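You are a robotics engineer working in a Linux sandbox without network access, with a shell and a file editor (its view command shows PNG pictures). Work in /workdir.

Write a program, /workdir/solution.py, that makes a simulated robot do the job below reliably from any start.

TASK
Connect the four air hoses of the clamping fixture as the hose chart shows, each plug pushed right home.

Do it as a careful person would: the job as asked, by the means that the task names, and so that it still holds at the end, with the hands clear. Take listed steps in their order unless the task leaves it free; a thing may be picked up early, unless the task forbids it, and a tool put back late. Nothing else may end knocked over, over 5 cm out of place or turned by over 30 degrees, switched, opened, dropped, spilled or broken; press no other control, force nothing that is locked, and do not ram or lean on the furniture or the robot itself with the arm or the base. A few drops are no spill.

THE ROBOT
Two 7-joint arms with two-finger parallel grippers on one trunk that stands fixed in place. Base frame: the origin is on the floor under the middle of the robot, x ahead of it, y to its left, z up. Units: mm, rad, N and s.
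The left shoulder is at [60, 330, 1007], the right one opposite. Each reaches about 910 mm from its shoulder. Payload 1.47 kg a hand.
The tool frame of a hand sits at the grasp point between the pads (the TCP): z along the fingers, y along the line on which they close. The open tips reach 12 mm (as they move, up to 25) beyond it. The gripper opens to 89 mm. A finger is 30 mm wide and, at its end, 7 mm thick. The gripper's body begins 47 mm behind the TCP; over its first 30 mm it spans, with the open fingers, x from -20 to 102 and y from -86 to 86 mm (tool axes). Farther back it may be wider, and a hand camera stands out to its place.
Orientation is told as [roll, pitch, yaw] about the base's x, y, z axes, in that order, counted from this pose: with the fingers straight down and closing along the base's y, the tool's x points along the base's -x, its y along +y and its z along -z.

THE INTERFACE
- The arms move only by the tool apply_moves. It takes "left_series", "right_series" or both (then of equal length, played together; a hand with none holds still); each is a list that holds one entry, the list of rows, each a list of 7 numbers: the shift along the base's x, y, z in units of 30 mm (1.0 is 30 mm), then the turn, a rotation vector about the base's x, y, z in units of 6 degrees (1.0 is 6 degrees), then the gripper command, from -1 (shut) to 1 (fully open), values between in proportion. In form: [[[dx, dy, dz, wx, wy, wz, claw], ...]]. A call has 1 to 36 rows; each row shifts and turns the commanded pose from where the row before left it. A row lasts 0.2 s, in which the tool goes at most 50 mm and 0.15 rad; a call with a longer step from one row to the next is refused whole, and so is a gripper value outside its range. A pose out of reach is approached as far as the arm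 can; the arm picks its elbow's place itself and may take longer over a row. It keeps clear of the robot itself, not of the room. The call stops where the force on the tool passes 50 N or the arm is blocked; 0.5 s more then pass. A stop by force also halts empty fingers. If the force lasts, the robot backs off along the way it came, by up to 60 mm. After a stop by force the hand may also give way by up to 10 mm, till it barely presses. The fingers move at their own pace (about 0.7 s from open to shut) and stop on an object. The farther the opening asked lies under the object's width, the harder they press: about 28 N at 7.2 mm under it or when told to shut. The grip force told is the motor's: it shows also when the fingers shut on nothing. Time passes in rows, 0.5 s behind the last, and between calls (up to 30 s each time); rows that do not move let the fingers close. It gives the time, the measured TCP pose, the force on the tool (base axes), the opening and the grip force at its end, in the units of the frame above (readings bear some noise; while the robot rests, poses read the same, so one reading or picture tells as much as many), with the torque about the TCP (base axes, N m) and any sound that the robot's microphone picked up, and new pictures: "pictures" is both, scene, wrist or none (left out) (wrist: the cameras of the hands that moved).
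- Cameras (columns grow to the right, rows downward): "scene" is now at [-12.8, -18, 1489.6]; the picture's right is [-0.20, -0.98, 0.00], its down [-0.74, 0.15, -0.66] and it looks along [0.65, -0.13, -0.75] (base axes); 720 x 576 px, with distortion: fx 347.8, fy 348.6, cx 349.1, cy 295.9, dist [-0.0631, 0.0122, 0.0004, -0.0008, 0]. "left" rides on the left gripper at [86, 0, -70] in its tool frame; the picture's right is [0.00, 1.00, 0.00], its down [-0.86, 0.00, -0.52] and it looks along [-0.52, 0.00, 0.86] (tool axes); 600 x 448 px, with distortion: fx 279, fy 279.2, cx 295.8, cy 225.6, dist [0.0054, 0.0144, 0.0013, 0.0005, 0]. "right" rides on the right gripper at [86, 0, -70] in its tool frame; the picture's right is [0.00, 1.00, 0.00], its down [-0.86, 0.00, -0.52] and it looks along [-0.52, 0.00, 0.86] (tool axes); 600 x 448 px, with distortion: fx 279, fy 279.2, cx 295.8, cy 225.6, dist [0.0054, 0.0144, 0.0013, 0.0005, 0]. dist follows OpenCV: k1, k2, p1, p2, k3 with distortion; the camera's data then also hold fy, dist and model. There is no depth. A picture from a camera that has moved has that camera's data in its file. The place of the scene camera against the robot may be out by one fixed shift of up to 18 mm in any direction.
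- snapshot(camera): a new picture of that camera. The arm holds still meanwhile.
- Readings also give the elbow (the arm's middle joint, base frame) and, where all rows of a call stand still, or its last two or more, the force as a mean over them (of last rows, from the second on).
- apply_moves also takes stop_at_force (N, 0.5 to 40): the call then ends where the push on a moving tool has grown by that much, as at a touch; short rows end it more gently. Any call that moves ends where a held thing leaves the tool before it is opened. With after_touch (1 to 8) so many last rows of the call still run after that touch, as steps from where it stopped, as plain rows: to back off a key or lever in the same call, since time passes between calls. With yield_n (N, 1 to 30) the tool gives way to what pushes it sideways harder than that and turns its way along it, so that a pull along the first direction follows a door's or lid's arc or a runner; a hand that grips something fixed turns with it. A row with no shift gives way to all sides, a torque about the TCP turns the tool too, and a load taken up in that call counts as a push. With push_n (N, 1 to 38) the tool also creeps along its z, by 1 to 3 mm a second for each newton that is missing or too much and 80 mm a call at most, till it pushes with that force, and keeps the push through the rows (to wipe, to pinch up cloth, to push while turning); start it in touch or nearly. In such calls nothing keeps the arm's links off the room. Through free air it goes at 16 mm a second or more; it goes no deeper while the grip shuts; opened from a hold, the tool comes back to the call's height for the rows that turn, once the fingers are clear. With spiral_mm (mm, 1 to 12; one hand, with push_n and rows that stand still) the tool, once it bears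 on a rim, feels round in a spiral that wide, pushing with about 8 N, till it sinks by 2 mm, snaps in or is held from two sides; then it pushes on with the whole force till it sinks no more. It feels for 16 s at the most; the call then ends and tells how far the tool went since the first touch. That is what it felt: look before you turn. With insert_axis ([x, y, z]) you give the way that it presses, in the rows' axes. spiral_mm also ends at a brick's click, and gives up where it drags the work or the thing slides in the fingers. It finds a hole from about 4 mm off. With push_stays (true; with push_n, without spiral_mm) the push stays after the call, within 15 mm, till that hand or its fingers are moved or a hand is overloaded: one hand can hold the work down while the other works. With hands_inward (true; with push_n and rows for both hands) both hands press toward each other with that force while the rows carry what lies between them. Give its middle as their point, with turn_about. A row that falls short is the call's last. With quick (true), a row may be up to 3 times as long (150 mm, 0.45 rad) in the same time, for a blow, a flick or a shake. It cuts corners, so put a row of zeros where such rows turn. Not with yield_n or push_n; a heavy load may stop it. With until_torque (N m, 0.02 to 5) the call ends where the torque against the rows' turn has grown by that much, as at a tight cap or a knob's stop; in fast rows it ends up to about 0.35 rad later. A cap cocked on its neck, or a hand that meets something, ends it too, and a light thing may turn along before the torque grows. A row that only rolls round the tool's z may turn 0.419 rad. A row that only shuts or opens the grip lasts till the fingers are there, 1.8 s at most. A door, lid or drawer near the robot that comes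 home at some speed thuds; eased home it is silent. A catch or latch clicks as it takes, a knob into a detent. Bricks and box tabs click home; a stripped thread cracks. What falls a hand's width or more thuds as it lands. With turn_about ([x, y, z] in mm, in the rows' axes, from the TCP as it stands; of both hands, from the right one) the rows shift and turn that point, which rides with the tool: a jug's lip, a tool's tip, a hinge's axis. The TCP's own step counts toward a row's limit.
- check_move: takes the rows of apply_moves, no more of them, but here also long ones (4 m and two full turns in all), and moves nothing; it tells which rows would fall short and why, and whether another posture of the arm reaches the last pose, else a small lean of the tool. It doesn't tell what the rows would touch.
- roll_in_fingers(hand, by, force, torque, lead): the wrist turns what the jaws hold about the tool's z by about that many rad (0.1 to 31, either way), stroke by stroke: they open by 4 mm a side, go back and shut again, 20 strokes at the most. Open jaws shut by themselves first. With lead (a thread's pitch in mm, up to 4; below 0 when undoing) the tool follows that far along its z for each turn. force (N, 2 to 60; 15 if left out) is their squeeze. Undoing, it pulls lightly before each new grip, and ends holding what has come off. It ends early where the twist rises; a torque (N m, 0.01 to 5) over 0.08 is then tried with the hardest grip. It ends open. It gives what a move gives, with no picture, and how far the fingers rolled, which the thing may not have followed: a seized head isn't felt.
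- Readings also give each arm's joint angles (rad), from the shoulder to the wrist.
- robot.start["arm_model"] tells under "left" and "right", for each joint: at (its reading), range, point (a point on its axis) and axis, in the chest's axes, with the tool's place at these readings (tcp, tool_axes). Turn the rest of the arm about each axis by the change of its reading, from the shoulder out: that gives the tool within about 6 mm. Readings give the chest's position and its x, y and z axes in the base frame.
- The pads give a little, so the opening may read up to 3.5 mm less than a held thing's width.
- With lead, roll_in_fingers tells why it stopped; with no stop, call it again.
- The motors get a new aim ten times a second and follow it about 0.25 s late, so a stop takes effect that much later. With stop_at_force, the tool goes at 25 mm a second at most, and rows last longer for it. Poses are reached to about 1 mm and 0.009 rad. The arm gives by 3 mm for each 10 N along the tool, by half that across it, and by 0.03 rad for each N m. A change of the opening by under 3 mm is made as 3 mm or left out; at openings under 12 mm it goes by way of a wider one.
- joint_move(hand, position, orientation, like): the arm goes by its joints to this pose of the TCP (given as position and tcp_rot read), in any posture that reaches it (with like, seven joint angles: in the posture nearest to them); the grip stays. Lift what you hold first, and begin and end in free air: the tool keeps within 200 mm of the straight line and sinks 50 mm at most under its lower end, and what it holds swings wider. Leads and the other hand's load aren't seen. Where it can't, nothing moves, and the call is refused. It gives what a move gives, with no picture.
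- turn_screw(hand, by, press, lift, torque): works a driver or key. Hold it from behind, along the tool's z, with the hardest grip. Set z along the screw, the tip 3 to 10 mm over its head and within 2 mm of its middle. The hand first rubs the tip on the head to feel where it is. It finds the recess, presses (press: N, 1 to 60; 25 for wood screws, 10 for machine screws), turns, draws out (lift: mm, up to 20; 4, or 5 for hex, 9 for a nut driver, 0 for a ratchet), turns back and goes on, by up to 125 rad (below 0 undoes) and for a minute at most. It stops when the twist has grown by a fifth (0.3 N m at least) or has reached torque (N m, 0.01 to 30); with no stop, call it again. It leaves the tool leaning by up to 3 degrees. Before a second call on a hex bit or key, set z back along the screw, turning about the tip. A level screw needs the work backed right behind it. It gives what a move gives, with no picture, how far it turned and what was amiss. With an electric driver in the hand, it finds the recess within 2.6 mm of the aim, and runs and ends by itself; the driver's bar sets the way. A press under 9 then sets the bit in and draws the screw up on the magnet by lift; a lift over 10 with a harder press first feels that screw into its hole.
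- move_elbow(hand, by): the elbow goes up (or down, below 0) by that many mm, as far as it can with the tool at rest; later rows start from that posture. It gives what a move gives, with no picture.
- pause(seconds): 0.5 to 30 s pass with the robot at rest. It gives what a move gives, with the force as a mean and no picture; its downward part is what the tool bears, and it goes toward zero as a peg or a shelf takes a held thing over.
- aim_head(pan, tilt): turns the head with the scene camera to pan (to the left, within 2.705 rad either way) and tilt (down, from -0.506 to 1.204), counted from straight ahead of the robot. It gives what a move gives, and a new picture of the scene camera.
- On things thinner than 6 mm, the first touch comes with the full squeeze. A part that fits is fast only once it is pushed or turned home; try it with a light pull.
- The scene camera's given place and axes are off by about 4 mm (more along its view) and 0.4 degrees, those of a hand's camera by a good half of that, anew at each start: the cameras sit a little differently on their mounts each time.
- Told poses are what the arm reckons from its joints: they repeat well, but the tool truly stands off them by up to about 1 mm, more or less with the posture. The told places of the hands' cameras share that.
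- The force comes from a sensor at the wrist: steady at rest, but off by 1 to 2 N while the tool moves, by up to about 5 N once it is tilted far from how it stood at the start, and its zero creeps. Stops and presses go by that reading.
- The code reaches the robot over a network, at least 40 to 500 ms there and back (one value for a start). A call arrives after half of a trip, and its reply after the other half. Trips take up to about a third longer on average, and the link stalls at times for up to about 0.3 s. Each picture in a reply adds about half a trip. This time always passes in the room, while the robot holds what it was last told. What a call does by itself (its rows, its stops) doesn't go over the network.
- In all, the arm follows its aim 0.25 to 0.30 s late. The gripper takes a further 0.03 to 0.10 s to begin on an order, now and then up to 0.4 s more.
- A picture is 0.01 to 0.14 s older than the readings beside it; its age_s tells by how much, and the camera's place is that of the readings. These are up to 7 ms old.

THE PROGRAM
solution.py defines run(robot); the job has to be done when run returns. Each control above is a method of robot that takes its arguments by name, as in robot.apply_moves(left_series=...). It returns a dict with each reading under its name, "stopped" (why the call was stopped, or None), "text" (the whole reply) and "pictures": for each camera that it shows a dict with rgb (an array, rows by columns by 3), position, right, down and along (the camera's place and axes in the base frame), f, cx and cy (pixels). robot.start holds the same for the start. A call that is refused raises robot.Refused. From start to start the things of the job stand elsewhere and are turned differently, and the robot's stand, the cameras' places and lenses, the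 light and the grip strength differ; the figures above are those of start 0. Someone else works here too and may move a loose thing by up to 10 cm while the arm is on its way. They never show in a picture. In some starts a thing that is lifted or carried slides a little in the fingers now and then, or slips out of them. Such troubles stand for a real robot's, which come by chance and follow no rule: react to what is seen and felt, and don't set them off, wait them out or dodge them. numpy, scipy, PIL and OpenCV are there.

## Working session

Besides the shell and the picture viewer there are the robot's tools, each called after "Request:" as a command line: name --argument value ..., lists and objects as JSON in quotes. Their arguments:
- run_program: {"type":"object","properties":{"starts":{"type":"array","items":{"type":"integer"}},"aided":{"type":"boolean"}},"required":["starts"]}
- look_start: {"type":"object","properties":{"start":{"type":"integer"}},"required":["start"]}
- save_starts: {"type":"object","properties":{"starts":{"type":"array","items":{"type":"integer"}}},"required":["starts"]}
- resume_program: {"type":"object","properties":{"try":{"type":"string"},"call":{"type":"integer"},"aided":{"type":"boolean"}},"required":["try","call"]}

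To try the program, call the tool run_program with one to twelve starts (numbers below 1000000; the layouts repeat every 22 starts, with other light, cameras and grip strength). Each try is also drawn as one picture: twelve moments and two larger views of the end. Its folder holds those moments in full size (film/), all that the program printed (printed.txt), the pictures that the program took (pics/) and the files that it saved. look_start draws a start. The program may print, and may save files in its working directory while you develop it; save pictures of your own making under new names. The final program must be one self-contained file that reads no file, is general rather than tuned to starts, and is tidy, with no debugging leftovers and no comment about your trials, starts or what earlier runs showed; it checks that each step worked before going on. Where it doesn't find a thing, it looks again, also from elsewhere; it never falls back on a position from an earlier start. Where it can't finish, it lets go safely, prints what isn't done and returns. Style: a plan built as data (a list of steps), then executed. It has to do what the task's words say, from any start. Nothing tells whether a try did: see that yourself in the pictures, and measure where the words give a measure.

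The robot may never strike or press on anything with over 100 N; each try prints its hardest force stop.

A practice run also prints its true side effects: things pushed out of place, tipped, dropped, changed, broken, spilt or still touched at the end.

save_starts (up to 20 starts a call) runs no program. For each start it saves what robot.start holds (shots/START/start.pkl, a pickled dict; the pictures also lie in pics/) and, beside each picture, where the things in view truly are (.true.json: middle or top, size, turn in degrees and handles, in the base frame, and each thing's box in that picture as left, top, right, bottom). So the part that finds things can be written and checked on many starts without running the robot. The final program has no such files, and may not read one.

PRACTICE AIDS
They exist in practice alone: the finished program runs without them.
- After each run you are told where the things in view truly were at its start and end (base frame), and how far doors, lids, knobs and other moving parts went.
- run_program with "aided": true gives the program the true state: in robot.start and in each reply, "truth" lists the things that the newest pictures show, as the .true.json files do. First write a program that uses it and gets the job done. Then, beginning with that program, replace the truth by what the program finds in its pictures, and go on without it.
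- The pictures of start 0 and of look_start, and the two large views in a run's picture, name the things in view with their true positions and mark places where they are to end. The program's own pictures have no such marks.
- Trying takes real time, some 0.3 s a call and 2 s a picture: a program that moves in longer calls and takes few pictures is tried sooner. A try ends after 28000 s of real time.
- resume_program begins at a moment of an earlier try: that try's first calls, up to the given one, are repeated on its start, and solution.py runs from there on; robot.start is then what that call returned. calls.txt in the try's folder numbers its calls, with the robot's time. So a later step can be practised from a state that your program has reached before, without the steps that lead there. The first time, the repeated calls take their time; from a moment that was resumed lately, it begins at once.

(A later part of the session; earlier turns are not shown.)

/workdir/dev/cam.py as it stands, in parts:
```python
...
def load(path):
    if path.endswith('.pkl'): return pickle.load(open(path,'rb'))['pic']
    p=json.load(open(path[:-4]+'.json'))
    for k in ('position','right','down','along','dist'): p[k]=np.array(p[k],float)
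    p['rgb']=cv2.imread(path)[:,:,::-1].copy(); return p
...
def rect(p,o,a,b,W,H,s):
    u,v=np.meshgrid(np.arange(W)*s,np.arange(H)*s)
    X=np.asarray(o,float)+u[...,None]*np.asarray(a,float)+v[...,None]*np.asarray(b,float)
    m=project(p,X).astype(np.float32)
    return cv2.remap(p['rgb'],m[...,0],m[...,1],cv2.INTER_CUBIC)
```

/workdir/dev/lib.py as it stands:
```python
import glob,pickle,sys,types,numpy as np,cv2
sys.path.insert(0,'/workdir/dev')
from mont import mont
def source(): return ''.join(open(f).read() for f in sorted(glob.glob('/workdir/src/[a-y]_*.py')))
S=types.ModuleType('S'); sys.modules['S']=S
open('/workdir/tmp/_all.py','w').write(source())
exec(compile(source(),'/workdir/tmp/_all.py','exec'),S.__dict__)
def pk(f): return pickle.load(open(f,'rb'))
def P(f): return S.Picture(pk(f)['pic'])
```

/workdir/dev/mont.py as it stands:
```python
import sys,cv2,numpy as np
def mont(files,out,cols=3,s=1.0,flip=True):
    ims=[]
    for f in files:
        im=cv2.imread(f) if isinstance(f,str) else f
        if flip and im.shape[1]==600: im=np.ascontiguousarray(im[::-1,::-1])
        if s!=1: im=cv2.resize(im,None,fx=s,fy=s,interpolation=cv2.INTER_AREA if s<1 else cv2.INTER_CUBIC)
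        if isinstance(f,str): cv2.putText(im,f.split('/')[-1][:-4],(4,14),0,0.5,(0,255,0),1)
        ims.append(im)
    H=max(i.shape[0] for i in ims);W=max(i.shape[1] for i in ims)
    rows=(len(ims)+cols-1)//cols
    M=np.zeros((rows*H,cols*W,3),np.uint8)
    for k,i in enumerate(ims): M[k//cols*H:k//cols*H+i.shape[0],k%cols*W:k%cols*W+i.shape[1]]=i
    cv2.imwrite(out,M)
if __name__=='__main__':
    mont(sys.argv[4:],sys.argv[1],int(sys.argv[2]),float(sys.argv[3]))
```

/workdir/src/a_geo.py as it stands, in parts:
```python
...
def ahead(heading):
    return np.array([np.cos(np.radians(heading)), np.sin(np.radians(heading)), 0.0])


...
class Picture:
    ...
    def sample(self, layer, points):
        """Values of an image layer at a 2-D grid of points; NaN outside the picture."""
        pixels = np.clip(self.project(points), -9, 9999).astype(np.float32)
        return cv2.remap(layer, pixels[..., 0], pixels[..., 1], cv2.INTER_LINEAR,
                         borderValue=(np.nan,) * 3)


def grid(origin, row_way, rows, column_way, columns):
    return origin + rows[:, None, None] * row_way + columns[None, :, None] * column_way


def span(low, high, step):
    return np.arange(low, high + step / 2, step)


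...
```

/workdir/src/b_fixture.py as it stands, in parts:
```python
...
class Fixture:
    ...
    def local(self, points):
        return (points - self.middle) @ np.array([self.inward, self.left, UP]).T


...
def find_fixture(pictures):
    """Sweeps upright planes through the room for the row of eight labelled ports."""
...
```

View /workdir/tmp/a.png

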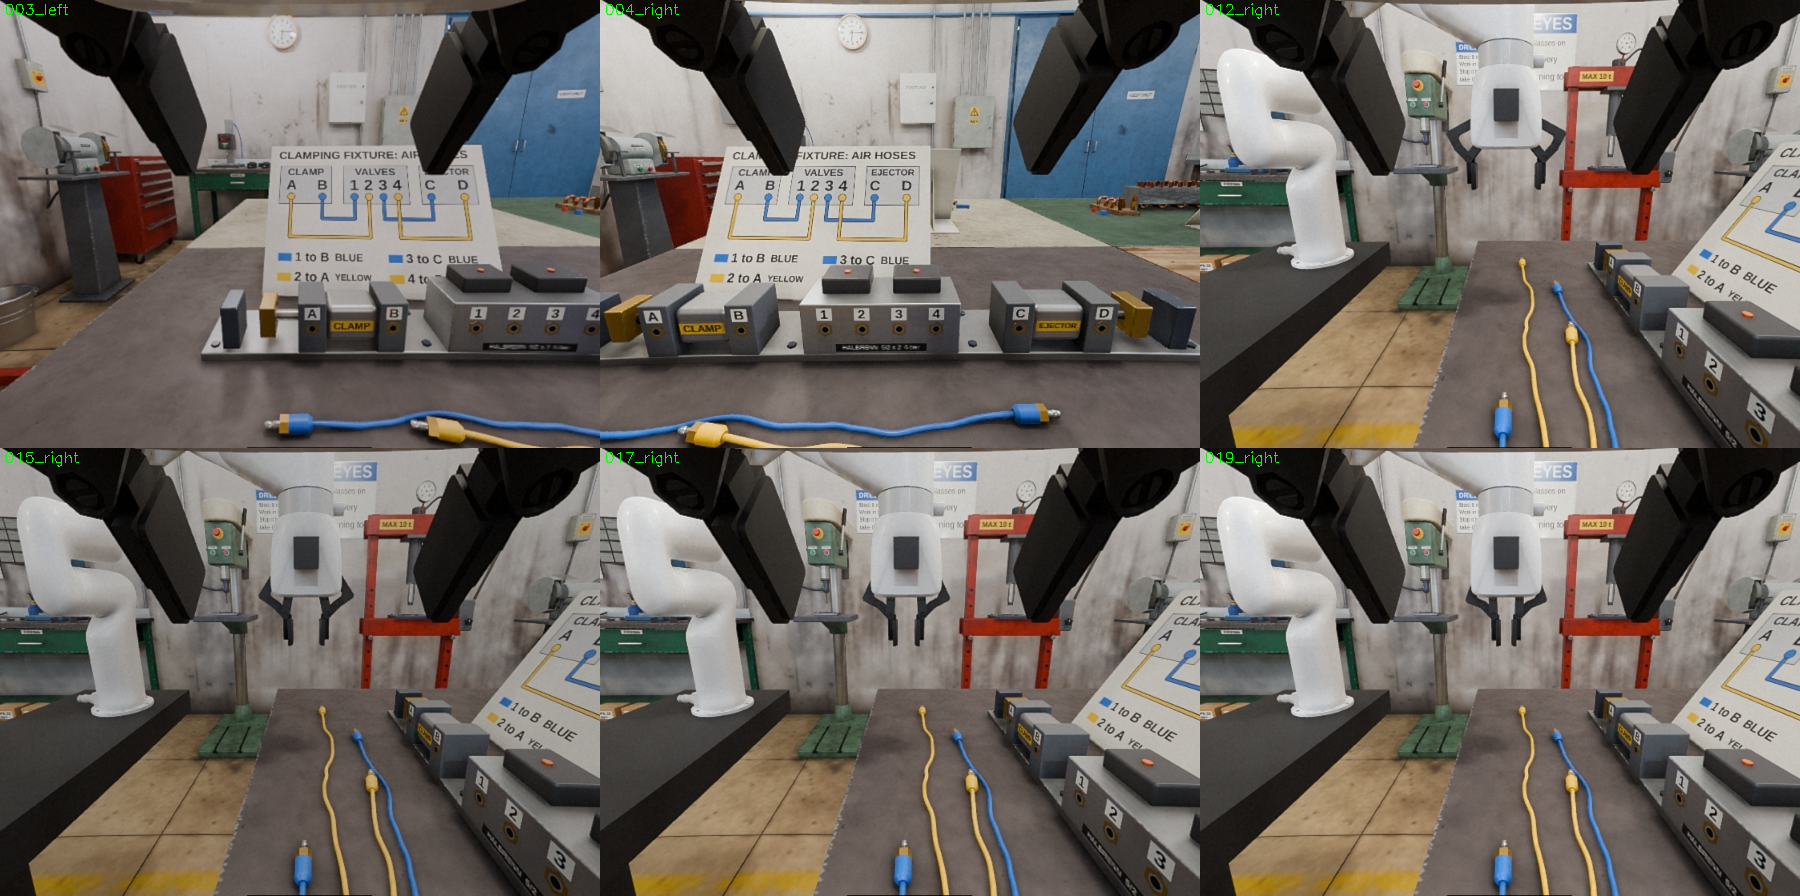

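```bash
cd /workdir; cat > tmp/m.py <<'E'
import sys; sys.path.insert(0,'dev')
from cam import *; from mont import mont
ims=[]
for n in ('012','015','017','019'):
    p=load(f'runs/020_start0/pics/{n}_right.png')
    im=rect(p,[500.7-100,118.3,949.1+120],[1,0,0],[0,0,-1],400,320,0.5)[:,:,::-1].copy()
    for k in range(0,400,40): cv2.line(im,(k,0),(k,320),(0,255,0) if k!=200 else (0,0,255),1)
    for k in range(0,320,40): cv2.line(im,(0,k),(400,k),(0,255,0) if k!=240 else (0,0,255),1)
    ims.append(im)
p=load(f'runs/020_start0/pics/023_right.png')
im=rect(p,[500-100,120,950+160],[1,0,0],[0,0,-1],400,400,0.5)[:,:,::-1].copy()
for k in range(0,400,40): cv2.line(im,(k,0),(k,400),(0,255,0) if k!=200 else (0,0,255),1)
for k in range(0,400,40): cv2.line(im,(0,k),(400,k),(0,255,0) if k!=320 else (0,0,255),1)
ims.append(im)
p=load(f'runs/020_start0/pics/004_right.png')
ims.append(rect(p,[683,-121+100,880],[0,-1,0],[0,0,-1],400,320,0.5)[:,:,::-1].copy())
mont(ims,'tmp/a.png',3,1.3,flip=False)
E
python3 tmp/m.py
```

```text
(no output)
```

View /workdir/tmp/a.png

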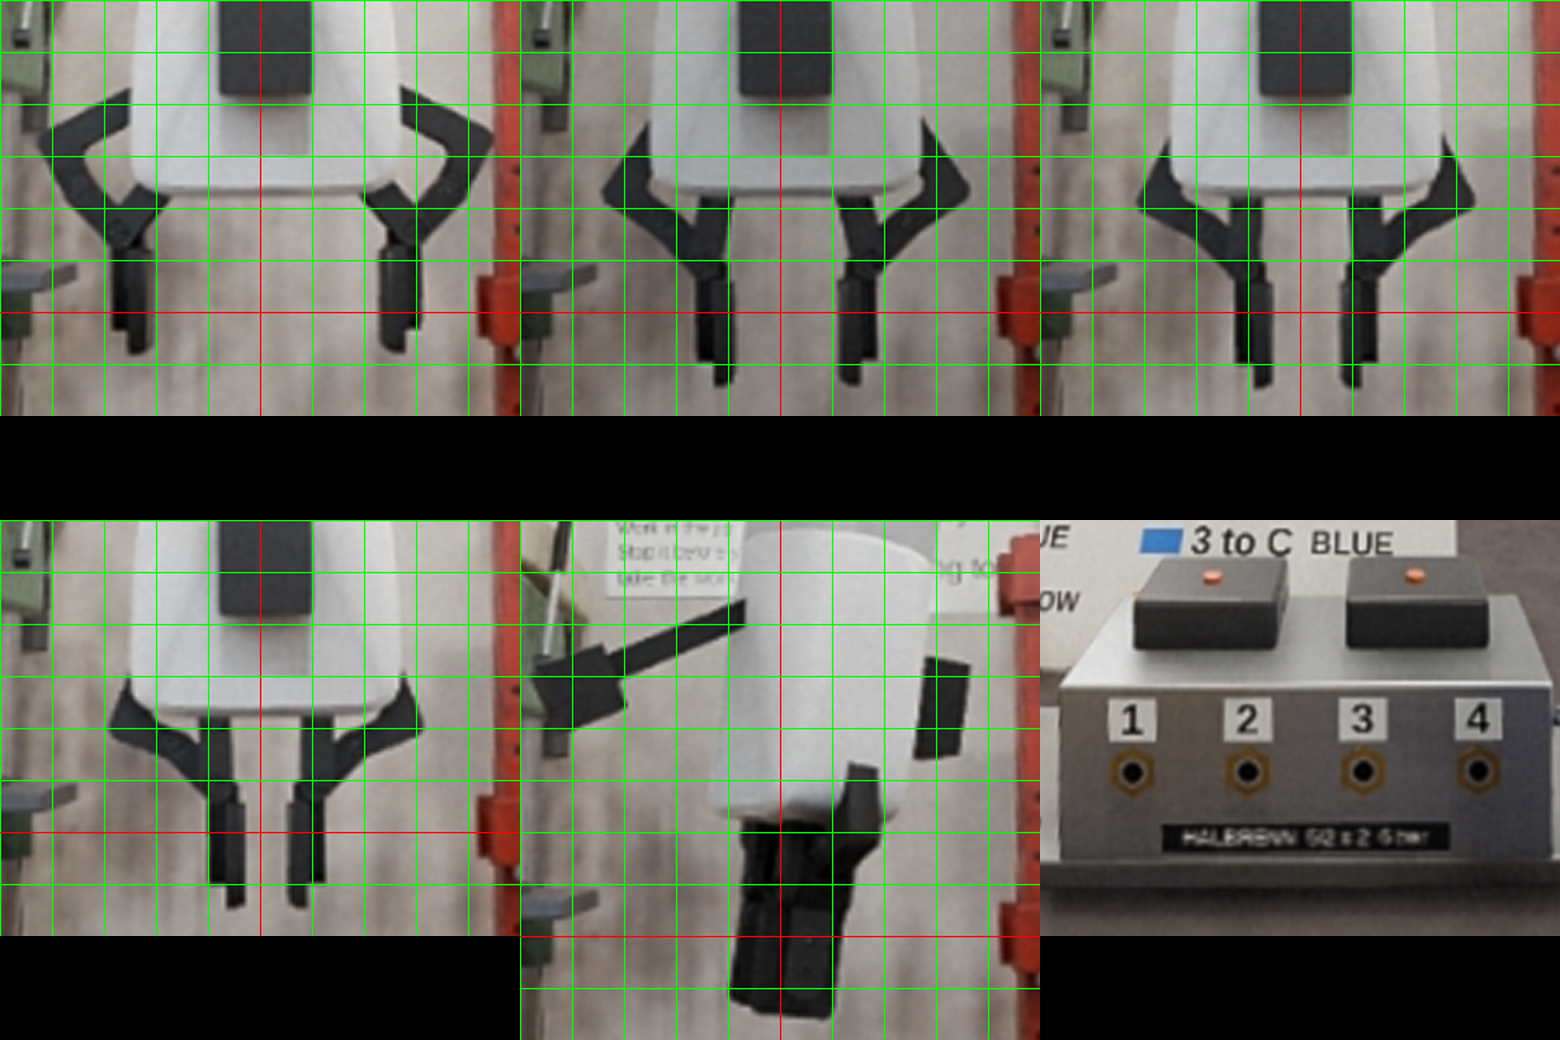

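```bash
cd /workdir
cat >> dev/lib.py <<'E'
import json,cam
def PP(f): return S.Picture(cam.load(f))
def bgr(a): return np.clip(np.nan_to_num(a),0,255).astype(np.uint8)[:,:,::-1].copy()
np.set_printoptions(suppress=True,precision=2,linewidth=160)
E
cat > tmp/t.py <<'E'
import sys,time; sys.path.insert(0,'dev')
from lib import *
ims=[]
for s in range(0,22):
  for h in ('left',):
    p=PP(f'shots/{s}/pics/000_{h}.png')
    g=S.grid(np.array([0,0,745.]),S.ahead(0),S.span(380,760,1.5)[::-1],S.ahead(90),S.span(-450,450,1.5)[::-1])
    v=p.sample(p.rgb,g); t=(v[...,0]-v[...,2])/(v[...,0]+v[...,2]+20)
    print(s,np.nanmedian(v.reshape(-1,3),0),np.nanpercentile(t,[0.3,10,50,90,99.7]))
    if s%4==0: ims+= [bgr(v),bgr(np.repeat((128+t*250)[...,None],3,2))]
mont(ims,'tmp/a.png',2,1,flip=False)
E
python3 tmp/t.py
```

```text
0 [97.44 87.02 83.09] [-0.34  0.01  0.07  0.2   0.6 ]
1 [104.07  98.94  95.72] [-0.37 -0.02  0.04  0.07  0.72]
2 [134.06 118.71 110.53] [-0.3   0.03  0.09  0.13  0.75]
3 [123.33 107.31 100.03] [-0.3   0.03  0.09  0.21  0.78]
4 [103.43  90.25  81.9 ] [-0.35  0.04  0.11  0.27  0.76]
5 [97.5  92.64 92.18] [-0.39 -0.03  0.03  0.05  0.61]
6 [114.31 105.77 101.28] [-0.32  0.    0.05  0.09  0.59]
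7 [125.47  96.7   78.67] [-0.23  0.13  0.21  0.28  0.76]
8 [134.44 122.31 117.47] [-0.34 -0.01  0.06  0.18  0.68]
9 [113.55 104.68 105.66] [-0.4  -0.04  0.04  0.19  0.71]
10 [112.12  97.69  85.43] [-0.34  0.04  0.12  0.18  0.73]
11 [118.39 108.36 102.3 ] [-0.33  0.01  0.07  0.19  0.71]
12 [120.03 103.56  94.51] [-0.31  0.05  0.11  0.24  0.74]
13 [158.29 140.65 132.12] [-0.34  0.03  0.09  0.23  0.74]
14 [100.79  92.66  85.67] [-0.45  0.02  0.07  0.24  0.73]
15 [111.68  99.01  87.09] [-0.36  0.04  0.11  0.15  0.74]
16 [96.06 87.31 86.03] [-0.4  -0.01  0.05  0.12  0.75]
17 [114.14 103.31  96.87] [-0.35  0.02  0.07  0.2   0.75]
18 [100.06  91.32  89.65] [-0.4   0.    0.05  0.21  0.7 ]
19 [138.37 122.6  114.91] [-0.36  0.03  0.08  0.24  0.77]
20 [122.59 116.3  114.06] [-0.37 -0.03  0.04  0.17  0.7 ]
21 [104.29  94.55  88.97] [-0.44  0.01  0.07  0.12  0.71]
```

View /workdir/tmp/a.png

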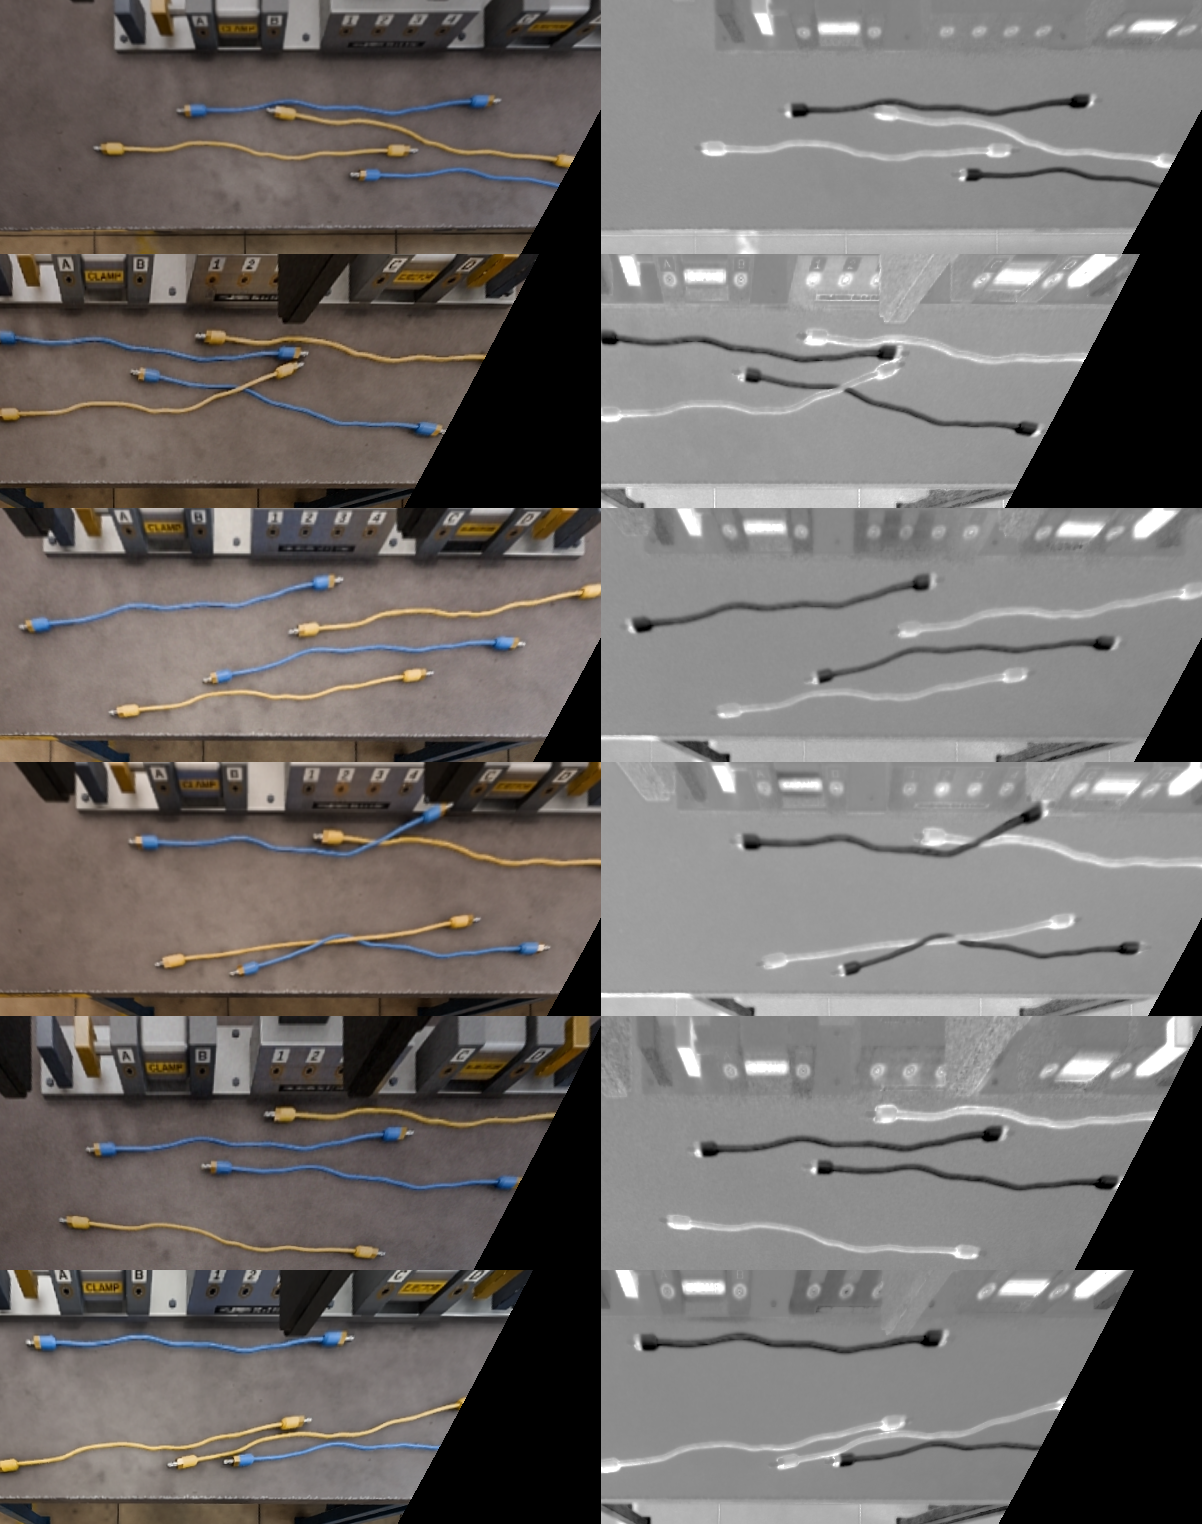

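```bash
cd /workdir; cat > tmp/t.py <<'E'
import sys,time; sys.path.insert(0,'dev')
from lib import *
ims=[]
for f,x,y in [('shots/20/pics/000_left.png',490,80),('shots/4/pics/000_left.png',610,50),('shots/7/pics/000_left.png',560,0),('runs/019_start12/pics/008_right.png',650,-120),('runs/019_start0/pics/007_left.png',570,30)]:
    p=PP(f)
    g=S.grid(np.array([x,y,748.]),S.ahead(0),S.span(-65,65,.5)[::-1],S.ahead(90),S.span(-140,140,.5)[::-1])
    v=p.sample(p.rgb,g); m=np.nanmedian(v.reshape(-1,3),0); n=v/m*m.mean()
    t=(n[...,0]-n[...,2]); y=(n[...,0]+n[...,1])/2-n[...,2]
    print(m,np.nanpercentile(t,[0.3,2,10,50,90,98,99.7]))
    G=lambda a:bgr(np.repeat(a[...,None],3,2))
    ims+= [bgr(v),G(128+t),G(np.clip(t/50,0,1)*np.clip((n[...,1]/m.mean()-0.9)/0.4,0,1)*255)]
mont(ims,'tmp/a.png',3,1,flip=False)
E
python3 tmp/t.py
```

```text
[130.75 124.2  120.91] [-119.4   -84.31   -4.61    1.57   48.61   80.39  111.72]
[96.53 83.5  74.79] [-114.2   -84.38  -16.4     1.44   26.94   54.1    86.68]
[127.62  99.19  79.81] [-148.64 -100.2    -9.94    1.49   36.1    67.06   76.16]
[121.81 110.88 104.83] [-129.27 -111.03  -17.51    0.8    14.91   69.75   97.  ]
[135.89 124.49 121.85] [-125.58 -108.35   -7.52    0.98   29.89   66.84   77.28]
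```

View /workdir/tmp/a.png

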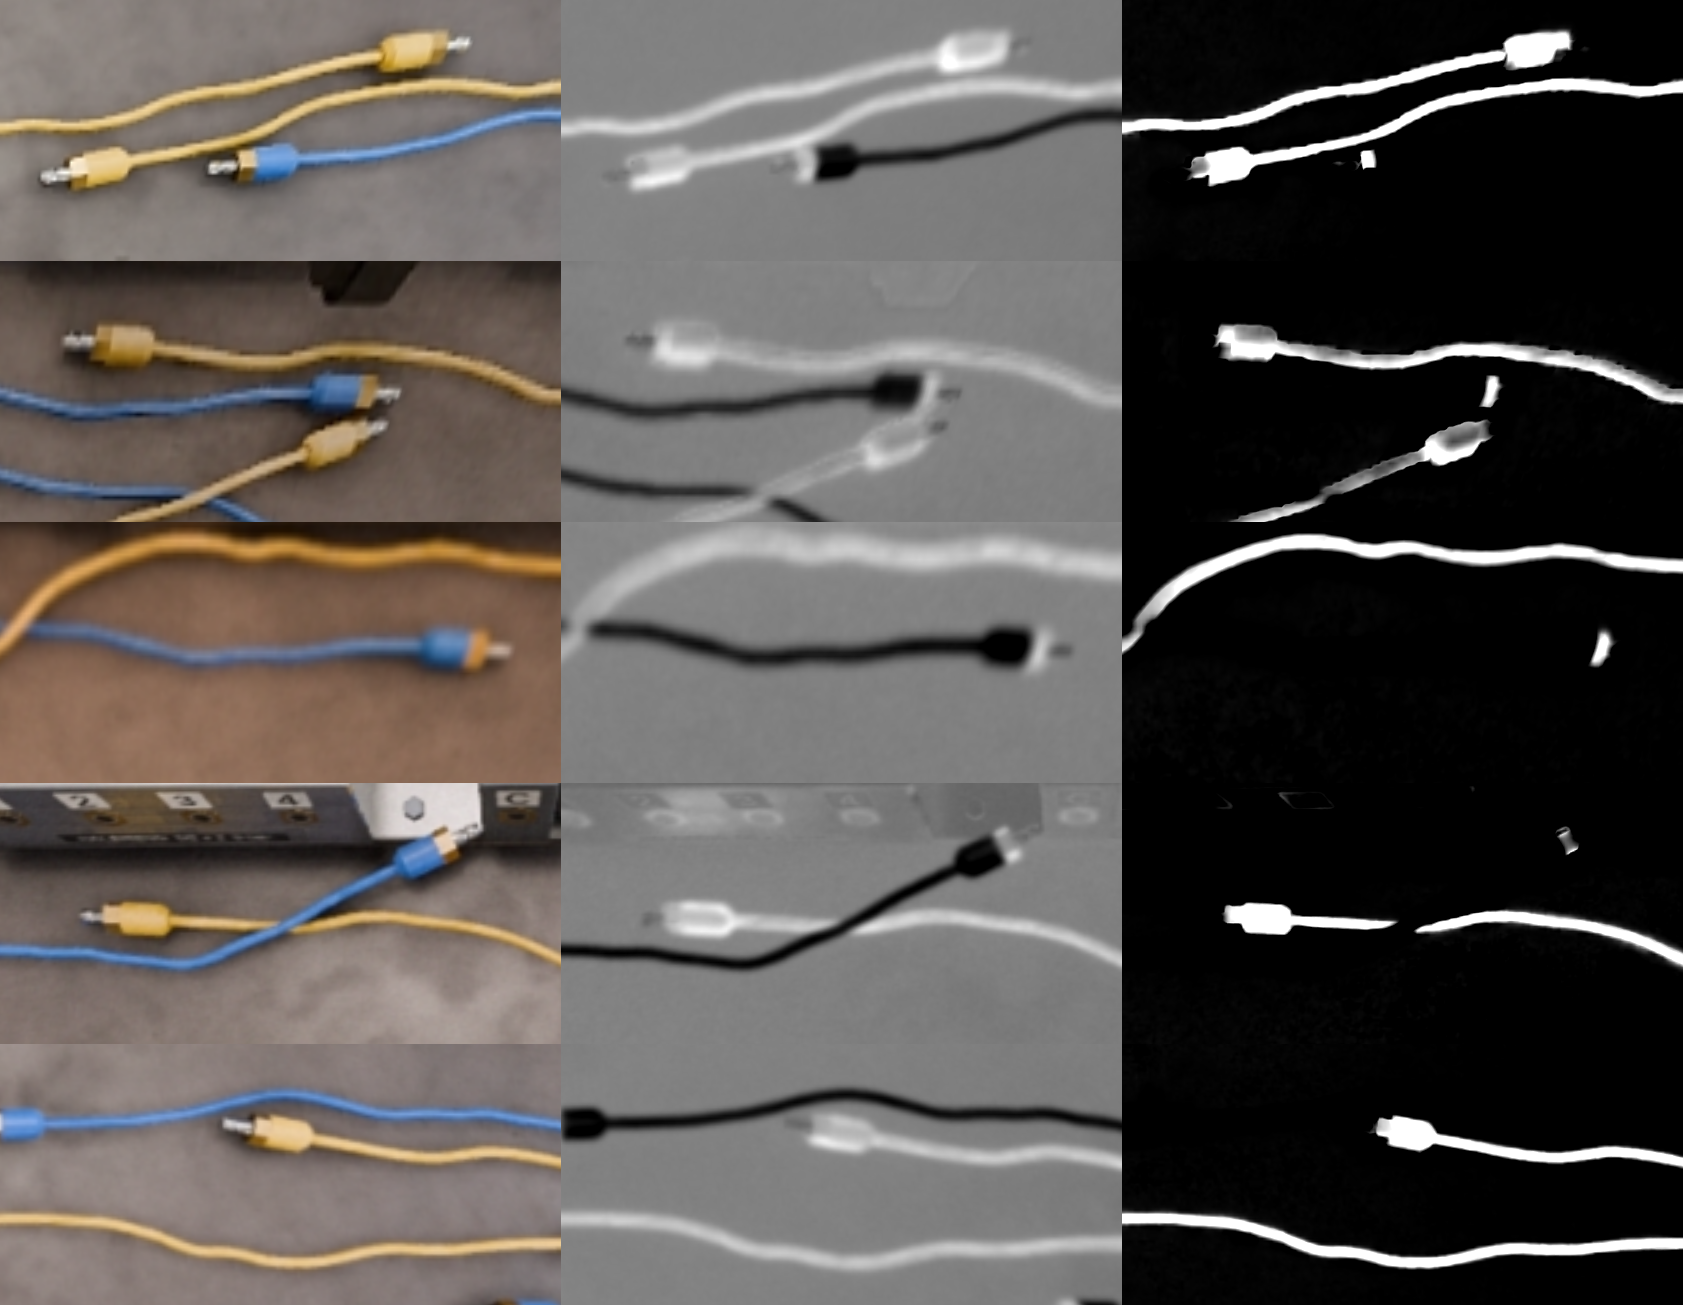

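```bash
cd /workdir; cat > tmp/t.py <<'E'
import sys,time,io,contextlib; sys.path.insert(0,'dev')
from lib import *
ims=[];FX={}
for s in range(22):
    ps=[PP(f'shots/{s}/pics/000_{h}.png') for h in ('left','right')]
    with contextlib.redirect_stdout(io.StringIO()): f=S.find_fixture(ps)
    T={}
    for c in ('scene','left','right'):
        for t in json.load(open(f'shots/{s}/pics/000_{c}.true.json'))['things']:
            if 'plug' in t['name']: T[tuple(t['centre'])]=t['name'][0]
    if f is None: print(s,None); continue
    FX[s]=(f.middle,f.heading)
    print(s,f.middle.round(),round(f.heading,1),' '.join('%s(%d,%d)'%(c,*f.local(np.array(p))[:2]) for p,c in sorted(T.items(),key=lambda t:-t[0][1])))
    g=S.grid(f.middle-[0,0,41],f.inward,S.span(-330,30,2)[::-1],f.left,S.span(-520,520,2)[::-1])
    a,b=[p.sample(p.rgb,g) for p in ps]
    w=np.zeros(a.shape[:2],bool); w[:,:260]=True; w=(w&np.isfinite(a[...,0]))|~np.isfinite(b[...,0])
    im=bgr(np.where(w[...,None],a,b)); cv2.putText(im,str(s),(4,20),0,.7,(0,255,0),2); ims.append(im)
pickle.dump(FX,open('tmp/fx.pkl','wb'))
mont(ims,'tmp/a.png',3,1.15,flip=False)
E
python3 tmp/t.py
```

```text
0 [ 682. -122.  784.] 0.4 y(-141,414) b(-84,290) y(-89,155) b(-184,30) y(-149,-25) b(-75,-150) y(-168,-277) b(-196,-409)
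1 [632. -20. 786.] -0.0 y(-170,433) b(-187,284) y(-85,-3) y(-138,-5) b(-180,-39) b(-141,-154) y(-80,-443) b(-116,-475)
2 [636.  78. 783.] -0.1 b(-43,319) y(-227,291) b(-113,137) y(-123,26) b(-35,-120) y(-208,-143) b(-140,-301) y(-37,-405)
3 [683.  31. 784.] -0.0 y(-86,380) b(-117,261) b(-197,154) y(-38,130) y(-99,-56) b(-115,-151) b(-164,-279) y(-99,-304)
4 [684.  79. 782.] 0.0 b(-48,372) y(-164,367) b(-103,155) y(-47,57) y(-95,-62) b(-72,-66) b(-186,-276) y(-79,-381)
5 [631. -70. 788.] 0.1 y(-181,332) b(-30,285) b(-176,103) y(-98,56) y(-228,-104) b(-76,-152) b(-211,-335) y(-158,-379)
6 [633.  28. 782.] 0.0 b(-35,404) y(-228,260) y(-181,149) b(-228,-25) b(-50,-35) y(-229,-179) y(-82,-278) b(-118,-451)
7 [632. -71. 786.] -0.1 b(-85,414) y(-114,280) y(-224,72) b(-180,13) b(-66,-21) y(-35,-128) y(-116,-353) b(-57,-409)
8 [684. -18. 786.] -0.2 b(-107,412) y(-232,277) b(-182,140) y(-110,12) b(-38,-22) y(-174,-158) b(-127,-293) y(-47,-423)
9 [683.  76. 785.] 0.2 y(-155,431) b(-107,375) b(-94,172) y(-194,72) y(-161,-8) b(-35,-58) b(-169,-259) y(-115,-360)
10 [ 635. -120.  785.] -0.1 y(-124,297) b(-214,250) b(-196,147) y(-47,108) y(-21,-130) b(-79,-168) b(-138,-288) y(-29,-330)
11 [682. -71. 785.] 0.2 b(-80,383) y(-118,264) b(-184,123) y(-125,11) b(-70,-56) y(-153,-174) b(-194,-316) y(-68,-424)
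12 [681. -68. 787.] -0.1 b(-42,300) y(-219,261) b(-230,151) y(-32,28) b(-2,-129) y(-156,-176) b(-195,-279) y(-69,-410)
13 [683.  33. 785.] 0.1 b(-89,414) y(-89,331) y(-37,142) b(-130,141) b(-27,-21) y(-61,-108) b(-220,-289) y(-104,-290)
14 [683. -22. 788.] -0.2 y(-129,442) b(-139,309) b(-96,127) y(-16,43) y(-188,7) b(-127,-126) b(-131,-310) y(-125,-382)
15 [631. -21. 784.] 0.0 b(-19,419) y(-231,312) y(-224,163) b(-231,86) b(-47,-19) y(-128,-115) y(-123,-264) b(-195,-351)
16 [633. -20. 788.] 0.2 y(-182,354) b(-76,314) b(-103,144) y(-27,49) y(-231,-82) b(-55,-124) b(-130,-294) y(-30,-390)
17 [682. -73. 786.] 0.1 b(-72,385) y(-203,280) y(-42,9) b(-130,-26) b(-71,-54) y(-172,-159) y(-27,-430) b(-180,-464)
18 [684. -21. 785.] -0.0 b(-85,352) y(-186,299) b(-212,143) y(-45,62) b(-105,-82) y(-138,-138) b(-218,-296) y(-61,-376)
19 [683.  26. 784.] 0.2 b(-112,443) y(-97,320) y(-25,173) b(-59,6) b(-84,-41) y(-150,-115) y(-62,-264) b(-109,-479)
20 [682.  80. 787.] 0.1 y(-218,365) b(-34,309) y(-213,99) b(-210,16) y(-152,-69) b(-28,-130) y(-122,-330) b(-161,-420)
21 [630.  30. 789.] -0.1 y(-141,345) b(-177,252) b(-183,101) y(-137,101) y(-56,-86) b(-167,-184) y(-146,-337) b(-178,-338)
```

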